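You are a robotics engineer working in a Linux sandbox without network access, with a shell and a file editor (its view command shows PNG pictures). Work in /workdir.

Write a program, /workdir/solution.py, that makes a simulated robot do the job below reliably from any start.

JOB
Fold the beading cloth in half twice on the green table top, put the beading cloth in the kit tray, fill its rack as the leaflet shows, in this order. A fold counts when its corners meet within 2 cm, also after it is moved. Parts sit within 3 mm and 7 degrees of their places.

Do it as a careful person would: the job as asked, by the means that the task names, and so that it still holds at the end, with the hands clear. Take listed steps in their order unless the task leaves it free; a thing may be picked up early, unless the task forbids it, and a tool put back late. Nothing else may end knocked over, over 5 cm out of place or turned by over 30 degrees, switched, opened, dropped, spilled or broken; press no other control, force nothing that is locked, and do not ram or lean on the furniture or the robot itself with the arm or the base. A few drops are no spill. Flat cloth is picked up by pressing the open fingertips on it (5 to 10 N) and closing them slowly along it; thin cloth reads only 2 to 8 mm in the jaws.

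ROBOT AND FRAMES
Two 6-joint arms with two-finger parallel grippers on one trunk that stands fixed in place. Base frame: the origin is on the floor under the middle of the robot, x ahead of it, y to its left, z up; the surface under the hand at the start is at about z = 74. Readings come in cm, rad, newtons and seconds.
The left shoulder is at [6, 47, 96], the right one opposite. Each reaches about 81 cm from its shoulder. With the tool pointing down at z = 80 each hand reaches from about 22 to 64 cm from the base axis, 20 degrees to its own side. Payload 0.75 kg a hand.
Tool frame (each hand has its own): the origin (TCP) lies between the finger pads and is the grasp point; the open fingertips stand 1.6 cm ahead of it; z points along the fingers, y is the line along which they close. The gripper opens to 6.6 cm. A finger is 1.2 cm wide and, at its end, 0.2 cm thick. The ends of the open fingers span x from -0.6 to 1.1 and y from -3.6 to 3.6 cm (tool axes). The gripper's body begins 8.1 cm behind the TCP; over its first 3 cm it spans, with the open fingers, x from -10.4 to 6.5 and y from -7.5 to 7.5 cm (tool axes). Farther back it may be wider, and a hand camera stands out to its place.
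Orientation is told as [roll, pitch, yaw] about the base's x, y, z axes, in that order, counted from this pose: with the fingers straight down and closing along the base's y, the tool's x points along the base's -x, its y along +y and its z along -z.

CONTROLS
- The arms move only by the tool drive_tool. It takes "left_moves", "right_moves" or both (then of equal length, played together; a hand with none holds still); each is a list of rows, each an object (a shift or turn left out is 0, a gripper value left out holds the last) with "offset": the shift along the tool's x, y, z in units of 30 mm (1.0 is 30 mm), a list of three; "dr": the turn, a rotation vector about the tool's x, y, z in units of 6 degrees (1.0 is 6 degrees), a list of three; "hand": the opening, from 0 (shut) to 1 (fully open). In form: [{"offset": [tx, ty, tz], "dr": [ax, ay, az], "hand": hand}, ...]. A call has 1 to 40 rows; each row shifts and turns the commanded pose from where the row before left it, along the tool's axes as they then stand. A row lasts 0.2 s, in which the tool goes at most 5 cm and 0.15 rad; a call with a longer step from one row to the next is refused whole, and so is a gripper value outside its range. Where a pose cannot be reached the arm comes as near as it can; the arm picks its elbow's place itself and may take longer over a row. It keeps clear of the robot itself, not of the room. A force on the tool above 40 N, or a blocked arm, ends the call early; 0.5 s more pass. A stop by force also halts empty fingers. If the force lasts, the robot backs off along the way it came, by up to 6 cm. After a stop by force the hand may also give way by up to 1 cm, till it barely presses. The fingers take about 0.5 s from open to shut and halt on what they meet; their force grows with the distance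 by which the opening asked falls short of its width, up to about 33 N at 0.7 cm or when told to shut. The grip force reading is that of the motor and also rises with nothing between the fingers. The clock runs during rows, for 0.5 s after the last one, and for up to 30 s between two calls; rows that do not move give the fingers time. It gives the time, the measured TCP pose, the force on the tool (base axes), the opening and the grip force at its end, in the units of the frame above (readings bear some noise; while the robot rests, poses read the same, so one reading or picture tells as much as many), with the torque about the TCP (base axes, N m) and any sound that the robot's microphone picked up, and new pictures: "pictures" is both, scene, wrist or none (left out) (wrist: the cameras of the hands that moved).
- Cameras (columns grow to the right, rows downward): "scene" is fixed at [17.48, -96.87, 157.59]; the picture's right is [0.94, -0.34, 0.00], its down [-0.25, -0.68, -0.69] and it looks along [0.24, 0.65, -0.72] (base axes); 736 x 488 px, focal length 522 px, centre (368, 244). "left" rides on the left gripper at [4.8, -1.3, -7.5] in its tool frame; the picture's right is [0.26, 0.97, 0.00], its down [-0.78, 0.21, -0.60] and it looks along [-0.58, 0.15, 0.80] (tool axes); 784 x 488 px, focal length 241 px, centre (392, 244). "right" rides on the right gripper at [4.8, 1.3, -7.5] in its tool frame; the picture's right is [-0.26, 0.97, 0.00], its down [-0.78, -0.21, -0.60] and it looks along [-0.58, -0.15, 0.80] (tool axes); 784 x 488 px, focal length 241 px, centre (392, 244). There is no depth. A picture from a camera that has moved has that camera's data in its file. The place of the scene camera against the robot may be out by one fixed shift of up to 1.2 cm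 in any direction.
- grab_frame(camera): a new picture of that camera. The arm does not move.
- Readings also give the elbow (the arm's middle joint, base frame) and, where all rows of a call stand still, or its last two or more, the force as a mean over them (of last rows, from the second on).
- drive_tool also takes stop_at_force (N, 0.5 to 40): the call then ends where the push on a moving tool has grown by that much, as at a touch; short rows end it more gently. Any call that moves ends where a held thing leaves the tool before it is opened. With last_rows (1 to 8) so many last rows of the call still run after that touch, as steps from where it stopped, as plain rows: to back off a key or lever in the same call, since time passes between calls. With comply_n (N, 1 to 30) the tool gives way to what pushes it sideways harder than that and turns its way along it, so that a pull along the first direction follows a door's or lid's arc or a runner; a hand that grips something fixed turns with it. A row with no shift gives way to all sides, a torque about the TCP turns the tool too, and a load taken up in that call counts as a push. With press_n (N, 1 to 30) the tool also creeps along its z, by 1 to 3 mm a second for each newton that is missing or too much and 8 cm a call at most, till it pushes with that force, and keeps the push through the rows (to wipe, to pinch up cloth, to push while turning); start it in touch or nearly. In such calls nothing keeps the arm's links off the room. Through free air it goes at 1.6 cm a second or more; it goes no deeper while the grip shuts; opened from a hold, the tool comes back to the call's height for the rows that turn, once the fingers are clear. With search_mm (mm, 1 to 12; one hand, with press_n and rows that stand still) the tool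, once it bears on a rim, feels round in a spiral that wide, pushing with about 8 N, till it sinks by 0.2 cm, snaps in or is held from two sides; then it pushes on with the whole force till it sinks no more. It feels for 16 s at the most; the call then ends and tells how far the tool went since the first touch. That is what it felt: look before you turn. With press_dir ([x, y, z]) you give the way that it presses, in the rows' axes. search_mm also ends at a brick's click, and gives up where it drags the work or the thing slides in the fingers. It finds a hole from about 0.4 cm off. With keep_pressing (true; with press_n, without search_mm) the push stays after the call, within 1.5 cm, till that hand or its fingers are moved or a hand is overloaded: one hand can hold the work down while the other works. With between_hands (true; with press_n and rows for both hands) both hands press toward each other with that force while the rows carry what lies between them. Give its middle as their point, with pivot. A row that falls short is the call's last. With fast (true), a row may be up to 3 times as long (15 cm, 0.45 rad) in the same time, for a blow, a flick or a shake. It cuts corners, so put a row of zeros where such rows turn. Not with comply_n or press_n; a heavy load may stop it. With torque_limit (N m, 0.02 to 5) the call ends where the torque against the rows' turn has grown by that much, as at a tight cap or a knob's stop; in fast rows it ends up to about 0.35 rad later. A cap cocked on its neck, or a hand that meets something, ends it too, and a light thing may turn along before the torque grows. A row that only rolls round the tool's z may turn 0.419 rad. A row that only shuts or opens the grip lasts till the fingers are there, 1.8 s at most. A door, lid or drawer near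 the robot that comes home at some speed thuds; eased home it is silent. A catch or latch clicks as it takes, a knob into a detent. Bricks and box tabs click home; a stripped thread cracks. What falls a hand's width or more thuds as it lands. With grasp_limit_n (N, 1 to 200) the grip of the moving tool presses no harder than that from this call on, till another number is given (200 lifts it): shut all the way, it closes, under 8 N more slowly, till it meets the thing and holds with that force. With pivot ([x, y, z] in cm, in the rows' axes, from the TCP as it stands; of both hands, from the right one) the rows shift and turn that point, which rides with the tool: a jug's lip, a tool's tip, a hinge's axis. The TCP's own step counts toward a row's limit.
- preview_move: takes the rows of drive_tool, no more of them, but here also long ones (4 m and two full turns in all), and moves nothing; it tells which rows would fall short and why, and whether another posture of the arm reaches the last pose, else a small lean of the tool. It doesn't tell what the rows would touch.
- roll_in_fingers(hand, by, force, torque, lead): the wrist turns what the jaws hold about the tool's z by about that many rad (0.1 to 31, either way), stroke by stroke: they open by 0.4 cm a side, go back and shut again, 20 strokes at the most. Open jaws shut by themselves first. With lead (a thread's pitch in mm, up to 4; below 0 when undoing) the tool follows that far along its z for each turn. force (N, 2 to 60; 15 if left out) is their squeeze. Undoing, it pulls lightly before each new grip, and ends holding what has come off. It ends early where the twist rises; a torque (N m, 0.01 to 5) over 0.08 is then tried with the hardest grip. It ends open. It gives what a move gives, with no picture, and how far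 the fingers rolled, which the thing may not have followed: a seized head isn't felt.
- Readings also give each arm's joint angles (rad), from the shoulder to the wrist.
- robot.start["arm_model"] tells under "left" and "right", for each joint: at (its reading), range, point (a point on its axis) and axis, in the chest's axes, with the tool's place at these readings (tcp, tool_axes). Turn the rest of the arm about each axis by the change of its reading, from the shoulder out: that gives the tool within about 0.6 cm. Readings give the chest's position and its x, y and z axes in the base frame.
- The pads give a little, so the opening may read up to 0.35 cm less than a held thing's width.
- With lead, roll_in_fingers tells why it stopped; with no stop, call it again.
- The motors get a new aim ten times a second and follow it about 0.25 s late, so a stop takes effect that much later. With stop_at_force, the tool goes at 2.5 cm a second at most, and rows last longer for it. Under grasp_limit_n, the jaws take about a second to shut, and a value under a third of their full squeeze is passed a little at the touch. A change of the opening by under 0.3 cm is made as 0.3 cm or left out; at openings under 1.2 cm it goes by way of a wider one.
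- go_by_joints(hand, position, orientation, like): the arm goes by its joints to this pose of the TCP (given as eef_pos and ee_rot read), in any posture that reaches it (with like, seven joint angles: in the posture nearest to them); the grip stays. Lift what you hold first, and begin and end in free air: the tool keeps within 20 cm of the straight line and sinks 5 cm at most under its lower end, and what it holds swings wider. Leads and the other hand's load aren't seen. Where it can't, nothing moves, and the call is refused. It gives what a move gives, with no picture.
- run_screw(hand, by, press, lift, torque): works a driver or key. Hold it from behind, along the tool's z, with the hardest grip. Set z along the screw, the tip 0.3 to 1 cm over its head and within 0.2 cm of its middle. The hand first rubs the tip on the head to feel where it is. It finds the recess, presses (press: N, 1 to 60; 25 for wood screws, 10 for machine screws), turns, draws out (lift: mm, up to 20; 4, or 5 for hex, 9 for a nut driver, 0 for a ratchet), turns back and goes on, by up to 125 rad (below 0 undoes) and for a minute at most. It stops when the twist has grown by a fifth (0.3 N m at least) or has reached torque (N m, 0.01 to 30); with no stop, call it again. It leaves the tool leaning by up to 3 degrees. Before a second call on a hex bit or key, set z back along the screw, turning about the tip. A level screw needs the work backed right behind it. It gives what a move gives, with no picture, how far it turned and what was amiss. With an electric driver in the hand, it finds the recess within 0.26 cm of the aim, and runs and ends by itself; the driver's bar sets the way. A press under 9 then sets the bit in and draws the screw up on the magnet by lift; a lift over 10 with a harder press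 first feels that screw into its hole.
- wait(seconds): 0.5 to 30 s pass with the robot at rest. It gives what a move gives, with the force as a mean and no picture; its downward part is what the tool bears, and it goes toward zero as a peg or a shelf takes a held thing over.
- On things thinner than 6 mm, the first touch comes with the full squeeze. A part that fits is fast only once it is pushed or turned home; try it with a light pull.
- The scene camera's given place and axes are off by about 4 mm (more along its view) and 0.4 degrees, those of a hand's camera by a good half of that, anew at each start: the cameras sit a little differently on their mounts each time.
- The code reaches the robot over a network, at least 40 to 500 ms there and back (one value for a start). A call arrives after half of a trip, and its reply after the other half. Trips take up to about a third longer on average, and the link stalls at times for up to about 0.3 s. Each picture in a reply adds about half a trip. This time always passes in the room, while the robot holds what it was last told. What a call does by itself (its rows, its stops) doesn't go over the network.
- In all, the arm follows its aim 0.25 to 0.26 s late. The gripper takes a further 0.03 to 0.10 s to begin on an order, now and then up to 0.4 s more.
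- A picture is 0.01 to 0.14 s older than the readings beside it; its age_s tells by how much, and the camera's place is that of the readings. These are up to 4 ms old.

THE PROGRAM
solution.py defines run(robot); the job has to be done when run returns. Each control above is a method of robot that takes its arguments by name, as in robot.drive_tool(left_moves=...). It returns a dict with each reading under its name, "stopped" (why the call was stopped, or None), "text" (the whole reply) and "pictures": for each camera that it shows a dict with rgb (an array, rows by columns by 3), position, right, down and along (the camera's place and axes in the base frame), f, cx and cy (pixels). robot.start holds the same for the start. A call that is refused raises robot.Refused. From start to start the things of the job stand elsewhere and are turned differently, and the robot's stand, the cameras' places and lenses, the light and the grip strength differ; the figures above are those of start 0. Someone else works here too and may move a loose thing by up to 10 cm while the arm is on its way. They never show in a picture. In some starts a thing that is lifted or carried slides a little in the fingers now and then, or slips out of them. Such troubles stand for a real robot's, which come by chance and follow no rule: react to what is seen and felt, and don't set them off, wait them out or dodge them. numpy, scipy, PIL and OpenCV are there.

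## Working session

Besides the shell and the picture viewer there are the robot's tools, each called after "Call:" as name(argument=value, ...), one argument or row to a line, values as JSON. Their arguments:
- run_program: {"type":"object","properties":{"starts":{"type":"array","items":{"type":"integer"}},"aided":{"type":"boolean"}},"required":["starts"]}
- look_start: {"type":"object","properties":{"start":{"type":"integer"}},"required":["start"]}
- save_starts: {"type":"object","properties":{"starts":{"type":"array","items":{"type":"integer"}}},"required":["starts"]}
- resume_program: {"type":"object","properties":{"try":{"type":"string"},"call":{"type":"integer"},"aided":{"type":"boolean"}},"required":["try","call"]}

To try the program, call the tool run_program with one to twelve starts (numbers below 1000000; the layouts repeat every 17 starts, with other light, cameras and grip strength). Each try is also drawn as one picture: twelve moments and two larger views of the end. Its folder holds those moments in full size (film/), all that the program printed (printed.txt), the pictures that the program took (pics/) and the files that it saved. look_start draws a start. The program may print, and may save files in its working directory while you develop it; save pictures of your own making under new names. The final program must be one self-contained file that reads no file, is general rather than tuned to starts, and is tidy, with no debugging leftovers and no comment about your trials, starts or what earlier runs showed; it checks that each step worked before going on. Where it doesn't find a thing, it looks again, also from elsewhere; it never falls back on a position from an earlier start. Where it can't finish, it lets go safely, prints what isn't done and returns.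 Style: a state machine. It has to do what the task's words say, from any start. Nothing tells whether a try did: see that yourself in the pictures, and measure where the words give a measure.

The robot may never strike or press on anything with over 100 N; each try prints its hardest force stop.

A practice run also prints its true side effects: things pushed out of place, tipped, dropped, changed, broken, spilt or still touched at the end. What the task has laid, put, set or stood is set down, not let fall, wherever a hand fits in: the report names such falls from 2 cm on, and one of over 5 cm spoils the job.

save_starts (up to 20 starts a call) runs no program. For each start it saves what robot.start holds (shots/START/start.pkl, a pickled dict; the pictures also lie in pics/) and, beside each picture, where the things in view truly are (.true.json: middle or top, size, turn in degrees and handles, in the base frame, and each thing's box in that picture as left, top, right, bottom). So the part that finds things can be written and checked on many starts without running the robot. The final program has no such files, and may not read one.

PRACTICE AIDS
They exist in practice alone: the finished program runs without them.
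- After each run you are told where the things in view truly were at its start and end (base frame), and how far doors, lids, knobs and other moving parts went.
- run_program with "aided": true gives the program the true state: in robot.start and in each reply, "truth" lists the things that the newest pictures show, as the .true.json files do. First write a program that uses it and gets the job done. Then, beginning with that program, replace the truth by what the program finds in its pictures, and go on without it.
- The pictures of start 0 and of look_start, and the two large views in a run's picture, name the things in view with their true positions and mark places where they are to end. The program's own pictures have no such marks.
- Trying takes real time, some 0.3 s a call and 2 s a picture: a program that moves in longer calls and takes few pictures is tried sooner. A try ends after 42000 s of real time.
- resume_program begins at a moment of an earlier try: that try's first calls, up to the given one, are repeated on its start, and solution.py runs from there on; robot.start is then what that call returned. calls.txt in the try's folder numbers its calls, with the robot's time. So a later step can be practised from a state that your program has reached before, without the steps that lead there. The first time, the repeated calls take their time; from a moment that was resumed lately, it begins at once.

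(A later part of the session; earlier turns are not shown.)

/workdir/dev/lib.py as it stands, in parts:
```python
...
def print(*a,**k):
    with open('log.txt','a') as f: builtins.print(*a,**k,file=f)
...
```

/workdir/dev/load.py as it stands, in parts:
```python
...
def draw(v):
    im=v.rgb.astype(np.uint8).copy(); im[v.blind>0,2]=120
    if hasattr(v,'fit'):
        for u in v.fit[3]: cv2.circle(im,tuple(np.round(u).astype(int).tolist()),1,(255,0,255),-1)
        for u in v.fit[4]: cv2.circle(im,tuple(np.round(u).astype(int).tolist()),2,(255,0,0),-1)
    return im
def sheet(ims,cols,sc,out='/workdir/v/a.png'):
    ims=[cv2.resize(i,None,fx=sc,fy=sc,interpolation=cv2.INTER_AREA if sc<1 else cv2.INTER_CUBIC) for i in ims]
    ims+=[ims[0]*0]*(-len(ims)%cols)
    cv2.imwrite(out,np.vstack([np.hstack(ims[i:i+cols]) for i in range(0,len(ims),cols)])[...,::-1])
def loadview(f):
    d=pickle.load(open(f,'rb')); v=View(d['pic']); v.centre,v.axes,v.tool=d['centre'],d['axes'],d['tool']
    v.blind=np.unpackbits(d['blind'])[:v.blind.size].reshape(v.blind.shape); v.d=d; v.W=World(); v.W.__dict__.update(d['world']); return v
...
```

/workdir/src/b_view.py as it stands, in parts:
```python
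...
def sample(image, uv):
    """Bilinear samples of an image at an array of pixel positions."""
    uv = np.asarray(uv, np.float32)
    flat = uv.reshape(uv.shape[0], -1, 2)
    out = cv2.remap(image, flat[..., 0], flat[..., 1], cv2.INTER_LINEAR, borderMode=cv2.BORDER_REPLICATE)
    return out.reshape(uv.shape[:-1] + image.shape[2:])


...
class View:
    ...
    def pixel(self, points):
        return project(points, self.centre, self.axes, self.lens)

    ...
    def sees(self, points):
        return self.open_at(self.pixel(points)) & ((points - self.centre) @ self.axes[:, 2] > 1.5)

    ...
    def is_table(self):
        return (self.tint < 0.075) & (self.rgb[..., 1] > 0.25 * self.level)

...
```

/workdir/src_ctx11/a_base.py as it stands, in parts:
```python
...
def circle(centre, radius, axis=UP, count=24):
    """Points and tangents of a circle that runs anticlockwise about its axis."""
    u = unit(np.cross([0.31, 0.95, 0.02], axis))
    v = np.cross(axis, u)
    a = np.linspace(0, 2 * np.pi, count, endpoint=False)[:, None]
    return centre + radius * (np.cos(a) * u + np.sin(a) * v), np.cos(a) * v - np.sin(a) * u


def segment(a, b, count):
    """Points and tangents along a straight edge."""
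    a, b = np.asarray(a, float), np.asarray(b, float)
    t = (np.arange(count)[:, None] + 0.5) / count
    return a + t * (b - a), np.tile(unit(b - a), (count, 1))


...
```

View /workdir/v/a.png

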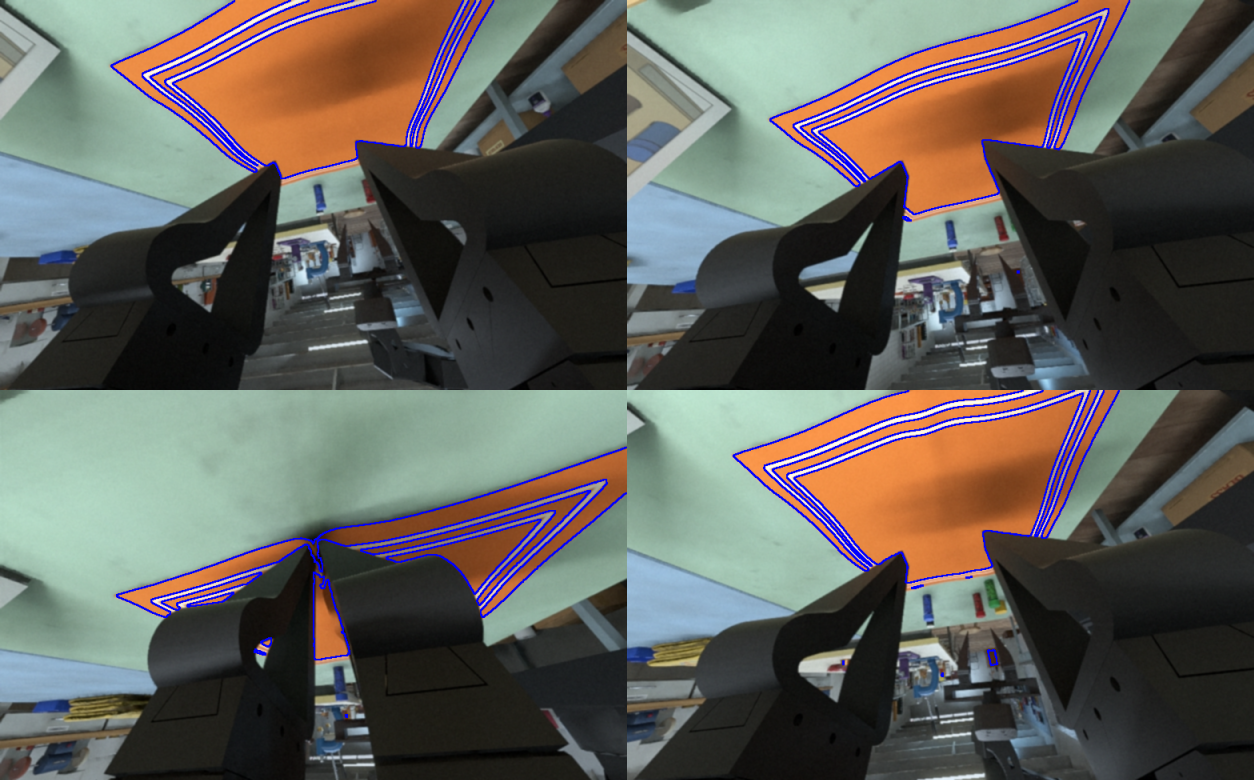

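```bash
cd /workdir && grep -E "view " runs/043_start6011/log.txt | cut -c1-170 | head -34; cat > t58.py <<'E'
exec(open('dev/load.py').read())
ims=[]
for c,s in ((1,'right'),(2,'right'),(2,'left'),(3,'right'),(15,'right'),(21,'right')):
    v=loadview(f'runs/043_start6011/v{c:03d}_{s}.pkl'); v.fit=v.d['fit']
    if v.fit is None: del v.fit
    im=draw(v)
    tab=np.array([[29.5,-52,74],[29.5,68,74],[89.5,68,74],[89.5,-52,74]])
    for a,b in zip(tab,np.roll(tab,1,0)):
        P=segment(a,b,100)[0]
        for u in v.pixel(P[v.sees(P)]): cv2.circle(im,tuple(np.round(u).astype(int).tolist()),1,(0,0,0),-1)
    ims.append(im); print(c,s,v.W.table,v.W.tray)
sheet(ims,2,.8)
E
python3 t58.py
```

```text
     view left (101, 101, 106) 0 0.00 [-0.34 -0.22 -0.02] [-1.67  3.72  2.9 ] [0. 0. 0.]
     view right [0, 0, 0] 0 0.00 [0. 0. 0.] [0. 0. 0.] [0. 0. 0.]
     view left (55, 55, 66) 0 0.00 [-0.03  0.02  0.06] [-0.23  0.01  0.37] [0. 0. 0.]
     view right [0, 0, 0] 0 0.00 [0. 0. 0.] [0. 0. 0.] [0. 0. 0.]
     view right (70, 108, 231) 26 0.43 [ 0.19 -0.14  0.1 ] [-2.17  0.43  1.68] [-0.33 -0.1  -0.  ]
     view left (61, 65, 98) 0 0.96 [-0.   -0.04  0.28] [-0.2  -0.11  1.93] [ 0.02  0.2  -0.02]
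     view right [0, 0, 0] 0 0.00 [0. 0. 0.] [0. 0. 0.] [0. 0. 0.]
     view left (64, 65, 98) 0 0.96 [ 0.03 -0.13  0.01] [ 0.09 -0.08  0.7 ] [ 0.01  0.18 -0.  ]
     view right [0, 0, 0] 0 0.00 [0. 0. 0.] [0. 0. 0.] [0. 0. 0.]
     view left (66, 66, 99) 0 0.88 [-0.01 -0.12 -0.01] [ 0.05 -0.01  0.61] [0.   0.09 0.  ]
     view right [0, 0, 0] 0 0.00 [0. 0. 0.] [0. 0. 0.] [0. 0. 0.]
     view left (70, 70, 97) 0 0.83 [-0.01 -0.07 -0.  ] [ 0.06 -0.05  0.35] [0.   0.04 0.  ]
     view right [0, 0, 0] 0 0.00 [0. 0. 0.] [0. 0. 0.] [0. 0. 0.]
     view left (17, 18, 19) 0 0.00 [-0.06  0.03  0.08] [-0.27  0.02 -0.14] [ 0.   -0.02 -0.  ]
     view right [0, 0, 0] 0 0.00 [0. 0. 0.] [0. 0. 0.] [0. 0. 0.]
     view left (68, 68, 80) 0 0.00 [ 0.03  0.08 -0.06] [-0.01  0.19 -0.62] [ 0.   -0.04 -0.  ]
     view right (118, 127, 239) 89 0.78 [ 0.18 -0.24  0.54] [ 2.96  1.21 -0.64] [-0.24  0.46 -0.01]
     view left (69, 69, 84) 0 0.00 [ 0.    0.03 -0.  ] [-0.15  0.15 -0.28] [ 0.   -0.02 -0.  ]
     view right (120, 129, 178) 89 0.82 [ 0.   -0.16  0.8 ] [ 1.56  0.93 -0.28] [-0.28  0.14 -0.  ]
     view left (64, 65, 98) 0 1.00 [-0.05 -0.01 -0.01] [ 0.01 -0.15  0.14] [-0.  0.  0.]
     view right [0, 0, 0] 0 0.00 [0. 0. 0.] [0. 0. 0.] [0. 0. 0.]
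     view left (59, 61, 96) 0 0.96 [-0.04 -0.    0.01] [-0.03 -0.04  0.09] [-0.   -0.01  0.  ]
     view right [0, 0, 0] 0 0.00 [0. 0. 0.] [0. 0. 0.] [0. 0. 0.]
     view left (57, 60, 96) 0 1.00 [-0.02 -0.01  0.02] [-0.01 -0.09  0.1 ] [ 0. -0.  0.]
     view right [0, 0, 0] 0 0.00 [0. 0. 0.] [0. 0. 0.] [0. 0. 0.]
     view left (47, 51, 93) 0 0.95 [-0.01  0.01 -0.01] [-0.03 -0.03 -0.09] [ 0. -0. -0.]
     view right [0, 0, 0] 0 0.00 [0. 0. 0.] [0. 0. 0.] [0. 0. 0.]
     view left (70, 70, 83) 0 0.00 [ 0.01  0.02 -0.02] [-0.02  0.1  -0.3 ] [ 0.   -0.01 -0.  ]
     view right (116, 123, 173) 84 0.81 [-0.05 -0.07  0.65] [ 0.95  1.14 -0.06] [-0.25  0.07 -0.  ]
     view left (58, 61, 100) 0 0.88 [-0.04 -0.01  0.03] [ 0.04 -0.08  0.12] [0.   0.01 0.  ]
     view right [0, 0, 0] 0 0.00 [0. 0. 0.] [0. 0. 0.] [0. 0. 0.]
     view left (52, 55, 95) 0 0.86 [ 0.    0.01 -0.01] [ 0.05 -0.02  0.02] [ 0.   -0.01  0.  ]
     view right [0, 0, 0] 0 0.00 [0. 0. 0.] [0. 0. 0.] [0. 0. 0.]
     view left (45, 49, 96) 0 0.75 [ 0.01 -0.    0.01] [-0.03 -0.03 -0.01] [ 0. -0.  0.]
1 right [58.8   7.05 -0.02] [0. 0. 0.]
2 right [58.88  7.07 -0.01] [ 35.82 -26.58   0.05]
2 left [58.88  7.07 -0.01] [0. 0. 0.]
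3 right [59.45  7.69  0.02] [ 35.84 -26.38   0.04]
15 right [59.68  8.16  0.03] [ 35.61 -25.65   0.02]
21 right [59.69  8.19  0.03] [ 35.33 -25.52   0.02]
```

View /workdir/v/a.png

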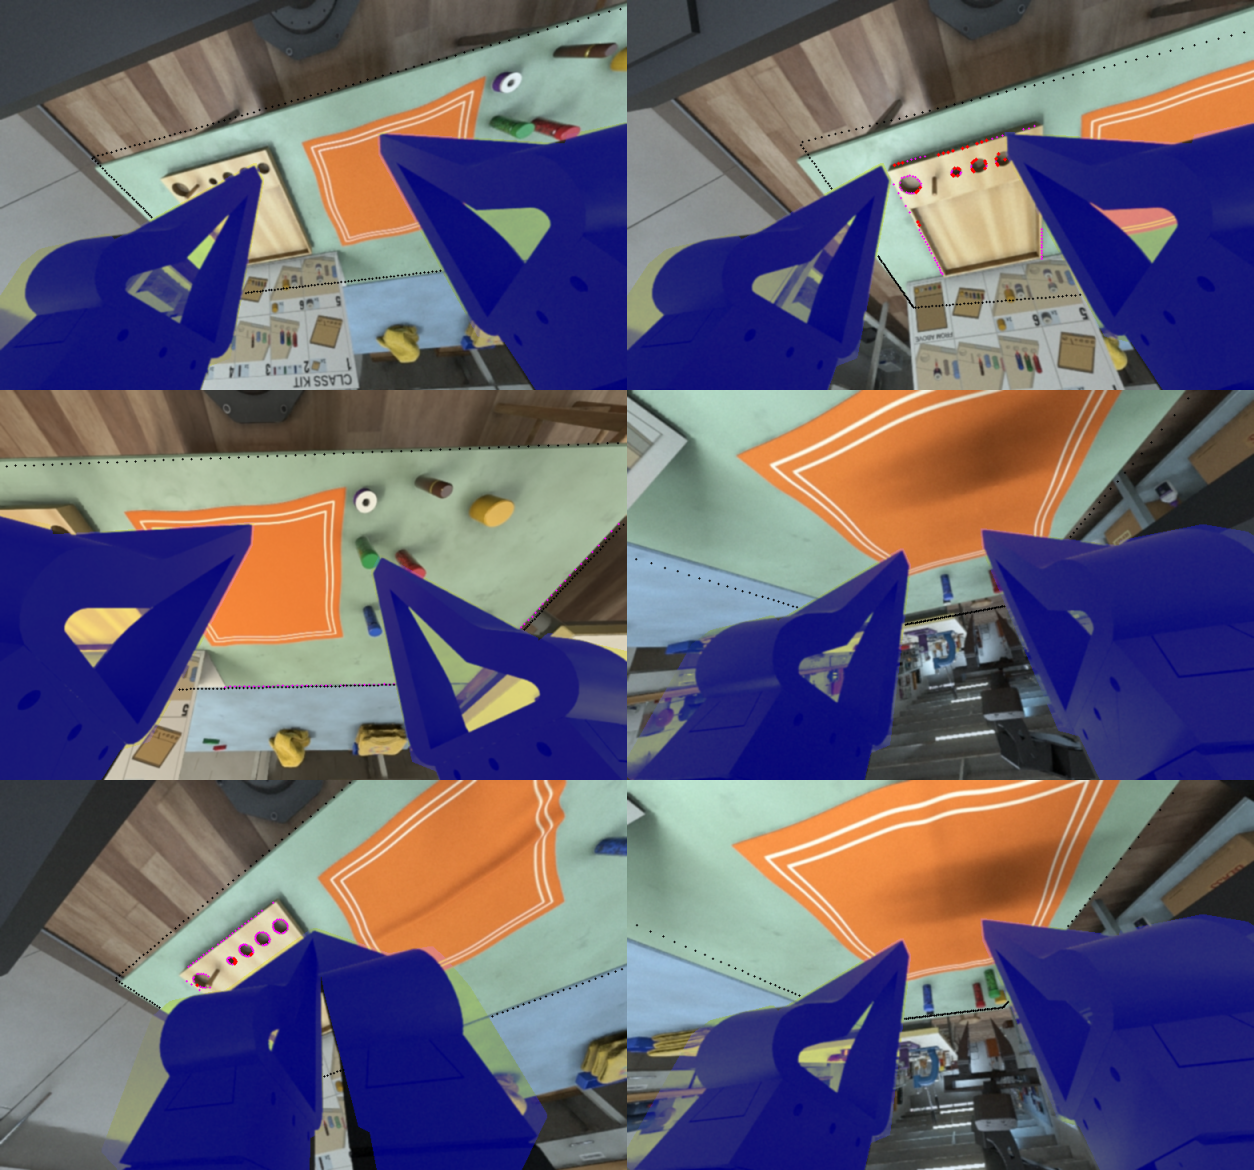

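```bash
cd /workdir && cat > t59.py <<'E'
exec(open('dev/load.py').read())
ims=[]
for c,s in ((1,'right'),(2,'right'),(2,'left'),(3,'right')):
    v=loadview(f'runs/043_start6011/v{c:03d}_{s}.pkl')
    P=np.array([[33,-30,74],[33,-15,74],[45,-10,74],[75,5,74],[32,50,74]],float); ok=v.sees(P); uv=v.pixel(P[ok])
    log=np.log(sample(v.rgb,uv)+10)
    print(c,s,'green',np.array(v.green),v.level,'true',np.c_[log[:,0]-log[:,1],log[:,2]-log[:,1]].round(2).tolist(),v.is_table().mean())
    ims.append(np.dstack([v.is_table()*255,v.tint*1200,v.blind*100]).astype(np.uint8))
sheet(ims,2,.6)
E
python3 t59.py
```

```text
1 right green [-0.09 -0.2 ] 170.0 true [[-0.1599999964237213, -0.07999999821186066], [-0.1599999964237213, -0.05999999865889549], [-0.1599999964237213, -0.07000000029802322], [-0.18000000715255737, -0.09000000357627869]] 0.0064193710270993645
2 right green [-0.09 -0.2 ] 170.0 true [[-0.1599999964237213, -0.07000000029802322], [-0.18000000715255737, -0.07999999821186066]] 0.00701530612244898
2 left green [-0.1  -0.16] 179.67019653320312 true [[-0.10000000149011612, -0.1599999964237213], [-0.10999999940395355, -0.18000000715255737], [-0.10000000149011612, -0.1599999964237213]] 0.2655178362328538
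3 right green [-0.09 -0.2 ] 170.0 true [[-0.1899999976158142, -0.10000000149011612]] 0.0032959392773502846
```

View /workdir/v/a.png

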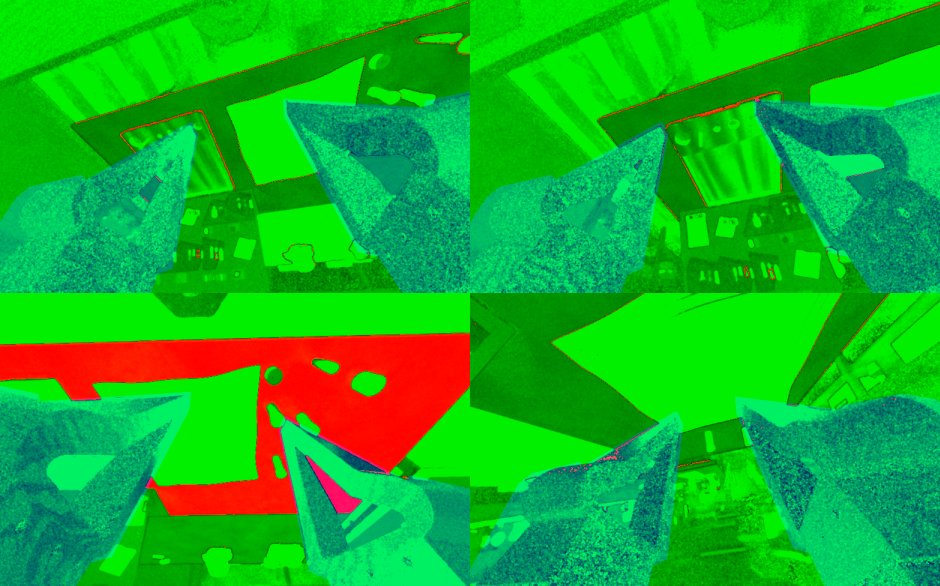

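Call:
save_starts(
  starts=[6011,7001,7002,7003,7004,7005,7006,7007,7008,7009,7010,7011,7012,7013,7014,7015,7016,7017,7018,7019],
)

```text
shots/6011: start.pkl, pics/000_scene.true.json, pics/000_right.true.json, pics/000_left.true.json
shots/7001: start.pkl, pics/000_scene.true.json, pics/000_right.true.json, pics/000_left.true.json
shots/7002: start.pkl, pics/000_scene.true.json, pics/000_right.true.json, pics/000_left.true.json
shots/7003: start.pkl, pics/000_scene.true.json, pics/000_right.true.json, pics/000_left.true.json
shots/7004: start.pkl, pics/000_scene.true.json, pics/000_right.true.json, pics/000_left.true.json
shots/7005: start.pkl, pics/000_scene.true.json, pics/000_right.true.json, pics/000_left.true.json
shots/7006: start.pkl, pics/000_scene.true.json, pics/000_right.true.json, pics/000_left.true.json
shots/7007: start.pkl, pics/000_scene.true.json, pics/000_right.true.json, pics/000_left.true.json
shots/7008: start.pkl, pics/000_scene.true.json, pics/000_right.true.json, pics/000_left.true.json
shots/7009: start.pkl, pics/000_scene.true.json, pics/000_right.true.json, pics/000_left.true.json
shots/7010: start.pkl, pics/000_scene.true.json, pics/000_right.true.json, pics/000_left.true.json
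shots/7011: start.pkl, pics/000_scene.true.json, pics/000_right.true.json, pics/000_left.true.json
shots/7012: start.pkl, pics/000_scene.true.json, pics/000_right.true.json, pics/000_left.true.json
shots/7013: start.pkl, pics/000_scene.true.json, pics/000_right.true.json, pics/000_left.true.json
shots/7014: start.pkl, pics/000_scene.true.json, pics/000_right.true.json, pics/000_left.true.json
shots/7015: start.pkl, pics/000_scene.true.json, pics/000_right.true.json, pics/000_left.true.json
shots/7016: start.pkl, pics/000_scene.true.json, pics/000_right.true.json, pics/000_left.true.json
shots/7017: start.pkl, pics/000_scene.true.json, pics/000_right.true.json, pics/000_left.true.json
shots/7018: start.pkl, pics/000_scene.true.json, pics/000_right.true.json, pics/000_left.true.json
shots/7019: start.pkl, pics/000_scene.true.json, pics/000_right.true.json, pics/000_left.true.json
```

Call:
save_starts(
  starts=[7020,7021,7022,7023,7024,7025,7026,7027,7028,7029,7030,7031,7032,7033,7034,7035,7036,7037,7038,7039],
)

```text
shots/7020: start.pkl, pics/000_scene.true.json, pics/000_right.true.json, pics/000_left.true.json
shots/7021: start.pkl, pics/000_scene.true.json, pics/000_right.true.json, pics/000_left.true.json
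shots/7022: start.pkl, pics/000_scene.true.json, pics/000_right.true.json, pics/000_left.true.json
shots/7023: start.pkl, pics/000_scene.true.json, pics/000_right.true.json, pics/000_left.true.json
shots/7024: start.pkl, pics/000_scene.true.json, pics/000_right.true.json, pics/000_left.true.json
shots/7025: start.pkl, pics/000_scene.true.json, pics/000_right.true.json, pics/000_left.true.json
shots/7026: start.pkl, pics/000_scene.true.json, pics/000_right.true.json, pics/000_left.true.json
shots/7027: start.pkl, pics/000_scene.true.json, pics/000_right.true.json, pics/000_left.true.json
shots/7028: start.pkl, pics/000_scene.true.json, pics/000_right.true.json, pics/000_left.true.json
shots/7029: start.pkl, pics/000_scene.true.json, pics/000_right.true.json, pics/000_left.true.json
shots/7030: start.pkl, pics/000_scene.true.json, pics/000_right.true.json, pics/000_left.true.json
shots/7031: start.pkl, pics/000_scene.true.json, pics/000_right.true.json, pics/000_left.true.json
shots/7032: start.pkl, pics/000_scene.true.json, pics/000_right.true.json, pics/000_left.true.json
shots/7033: start.pkl, pics/000_scene.true.json, pics/000_right.true.json, pics/000_left.true.json
shots/7034: start.pkl, pics/000_scene.true.json, pics/000_right.true.json, pics/000_left.true.json
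shots/7035: start.pkl, pics/000_scene.true.json, pics/000_right.true.json, pics/000_left.true.json
shots/7036: start.pkl, pics/000_scene.true.json, pics/000_right.true.json, pics/000_left.true.json
shots/7037: start.pkl, pics/000_scene.true.json, pics/000_right.true.json, pics/000_left.true.json
shots/7038: start.pkl, pics/000_scene.true.json, pics/000_right.true.json, pics/000_left.true.json
shots/7039: start.pkl, pics/000_scene.true.json, pics/000_right.true.json, pics/000_left.true.json
```

Call:
save_starts(
  starts=[7040,7041,7042,7043,7044,7045,7046,7047,7048,7049,7050,7051,7052,7053,7054,7055,7056,7057,7058,7059],
)

```text
shots/7040: start.pkl, pics/000_scene.true.json, pics/000_right.true.json, pics/000_left.true.json
shots/7041: start.pkl, pics/000_scene.true.json, pics/000_right.true.json, pics/000_left.true.json
shots/7042: start.pkl, pics/000_scene.true.json, pics/000_right.true.json, pics/000_left.true.json
shots/7043: start.pkl, pics/000_scene.true.json, pics/000_right.true.json, pics/000_left.true.json
shots/7044: start.pkl, pics/000_scene.true.json, pics/000_right.true.json, pics/000_left.true.json
shots/7045: start.pkl, pics/000_scene.true.json, pics/000_right.true.json, pics/000_left.true.json
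shots/7046: start.pkl, pics/000_scene.true.json, pics/000_right.true.json, pics/000_left.true.json
shots/7047: start.pkl, pics/000_scene.true.json, pics/000_right.true.json, pics/000_left.true.json
shots/7048: start.pkl, pics/000_scene.true.json, pics/000_right.true.json, pics/000_left.true.json
shots/7049: start.pkl, pics/000_scene.true.json, pics/000_right.true.json, pics/000_left.true.json
shots/7050: start.pkl, pics/000_scene.true.json, pics/000_right.true.json, pics/000_left.true.json
shots/7051: start.pkl, pics/000_scene.true.json, pics/000_right.true.json, pics/000_left.true.json
shots/7052: start.pkl, pics/000_scene.true.json, pics/000_right.true.json, pics/000_left.true.json
shots/7053: start.pkl, pics/000_scene.true.json, pics/000_right.true.json, pics/000_left.true.json
shots/7054: start.pkl, pics/000_scene.true.json, pics/000_right.true.json, pics/000_left.true.json
shots/7055: start.pkl, pics/000_scene.true.json, pics/000_right.true.json, pics/000_left.true.json
shots/7056: start.pkl, pics/000_scene.true.json, pics/000_right.true.json, pics/000_left.true.json
shots/7057: start.pkl, pics/000_scene.true.json, pics/000_right.true.json, pics/000_left.true.json
shots/7058: start.pkl, pics/000_scene.true.json, pics/000_right.true.json, pics/000_left.true.json
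shots/7059: start.pkl, pics/000_scene.true.json, pics/000_right.true.json, pics/000_left.true.json
```

```bash
cd /workdir; ls; wc -l src/*; du -sh .
```

```text
F.pkl
__pycache__
build.py
count
crop.py
cs.py
dev
e1.py
e10.py
e11.py
e12.py
e13.py
e14.py
e15.py
e16.py
e17.py
e18.py
e19.py
e2.py
e20.py
e21.py
e22.py
e23.py
e24.py
e25.py
e26.py
e27.py
e3.py
e4.py
e5.py
e6.py
e7.py
e8.py
e9.py
ed.py
f1.py
g.sh
last.sh
lg.sh
lint.py
mont.py
pick.py
pics
poses.pkl
runs
s2.py
sc.py
shots
smoke.py
solution.py
src
src_ctx10
src_ctx11
src_ctx7
src_ctx9
start0
summ.py
t1.py
t10.py
t11.py
t12.py
t13.py
t14.py
t15.py
t16.py
t17.py
t18.py
t19.py
t2.py
t20.py
t21.py
t22.py
t23.py
t24.py
t25.py
t26.py
t27.py
t28.py
t29.py
t3.py
t30.py
t31.py
t32.py
t33.py
t34.py
t35.py
t36.py
t37.py
t38.py
t4.py
t40.py
t41.py
t42.py
t43.py
t44.py
t45.py
t46.py
t47.py
t48.py
t49.py
t5.py
t50.py
t51.py
t52.py
t53.py
t54.py
t55.py
t56.py
t57.py
t58.py
t59.py
t6.py
t7.py
t8.py
t9.py
tab.py
v
vv.py
white.pkl
world.pkl
   215 src/a_base.py
   164 src/b_view.py
   236 src/c_world.py
   192 src/d_rig.py
    87 src/e_cloth.py
   266 src/f_parts.py
   285 src/g_fold.py
   309 src/h_handle.py
   226 src/i_job.py
  1980 total
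6.8G	.
```

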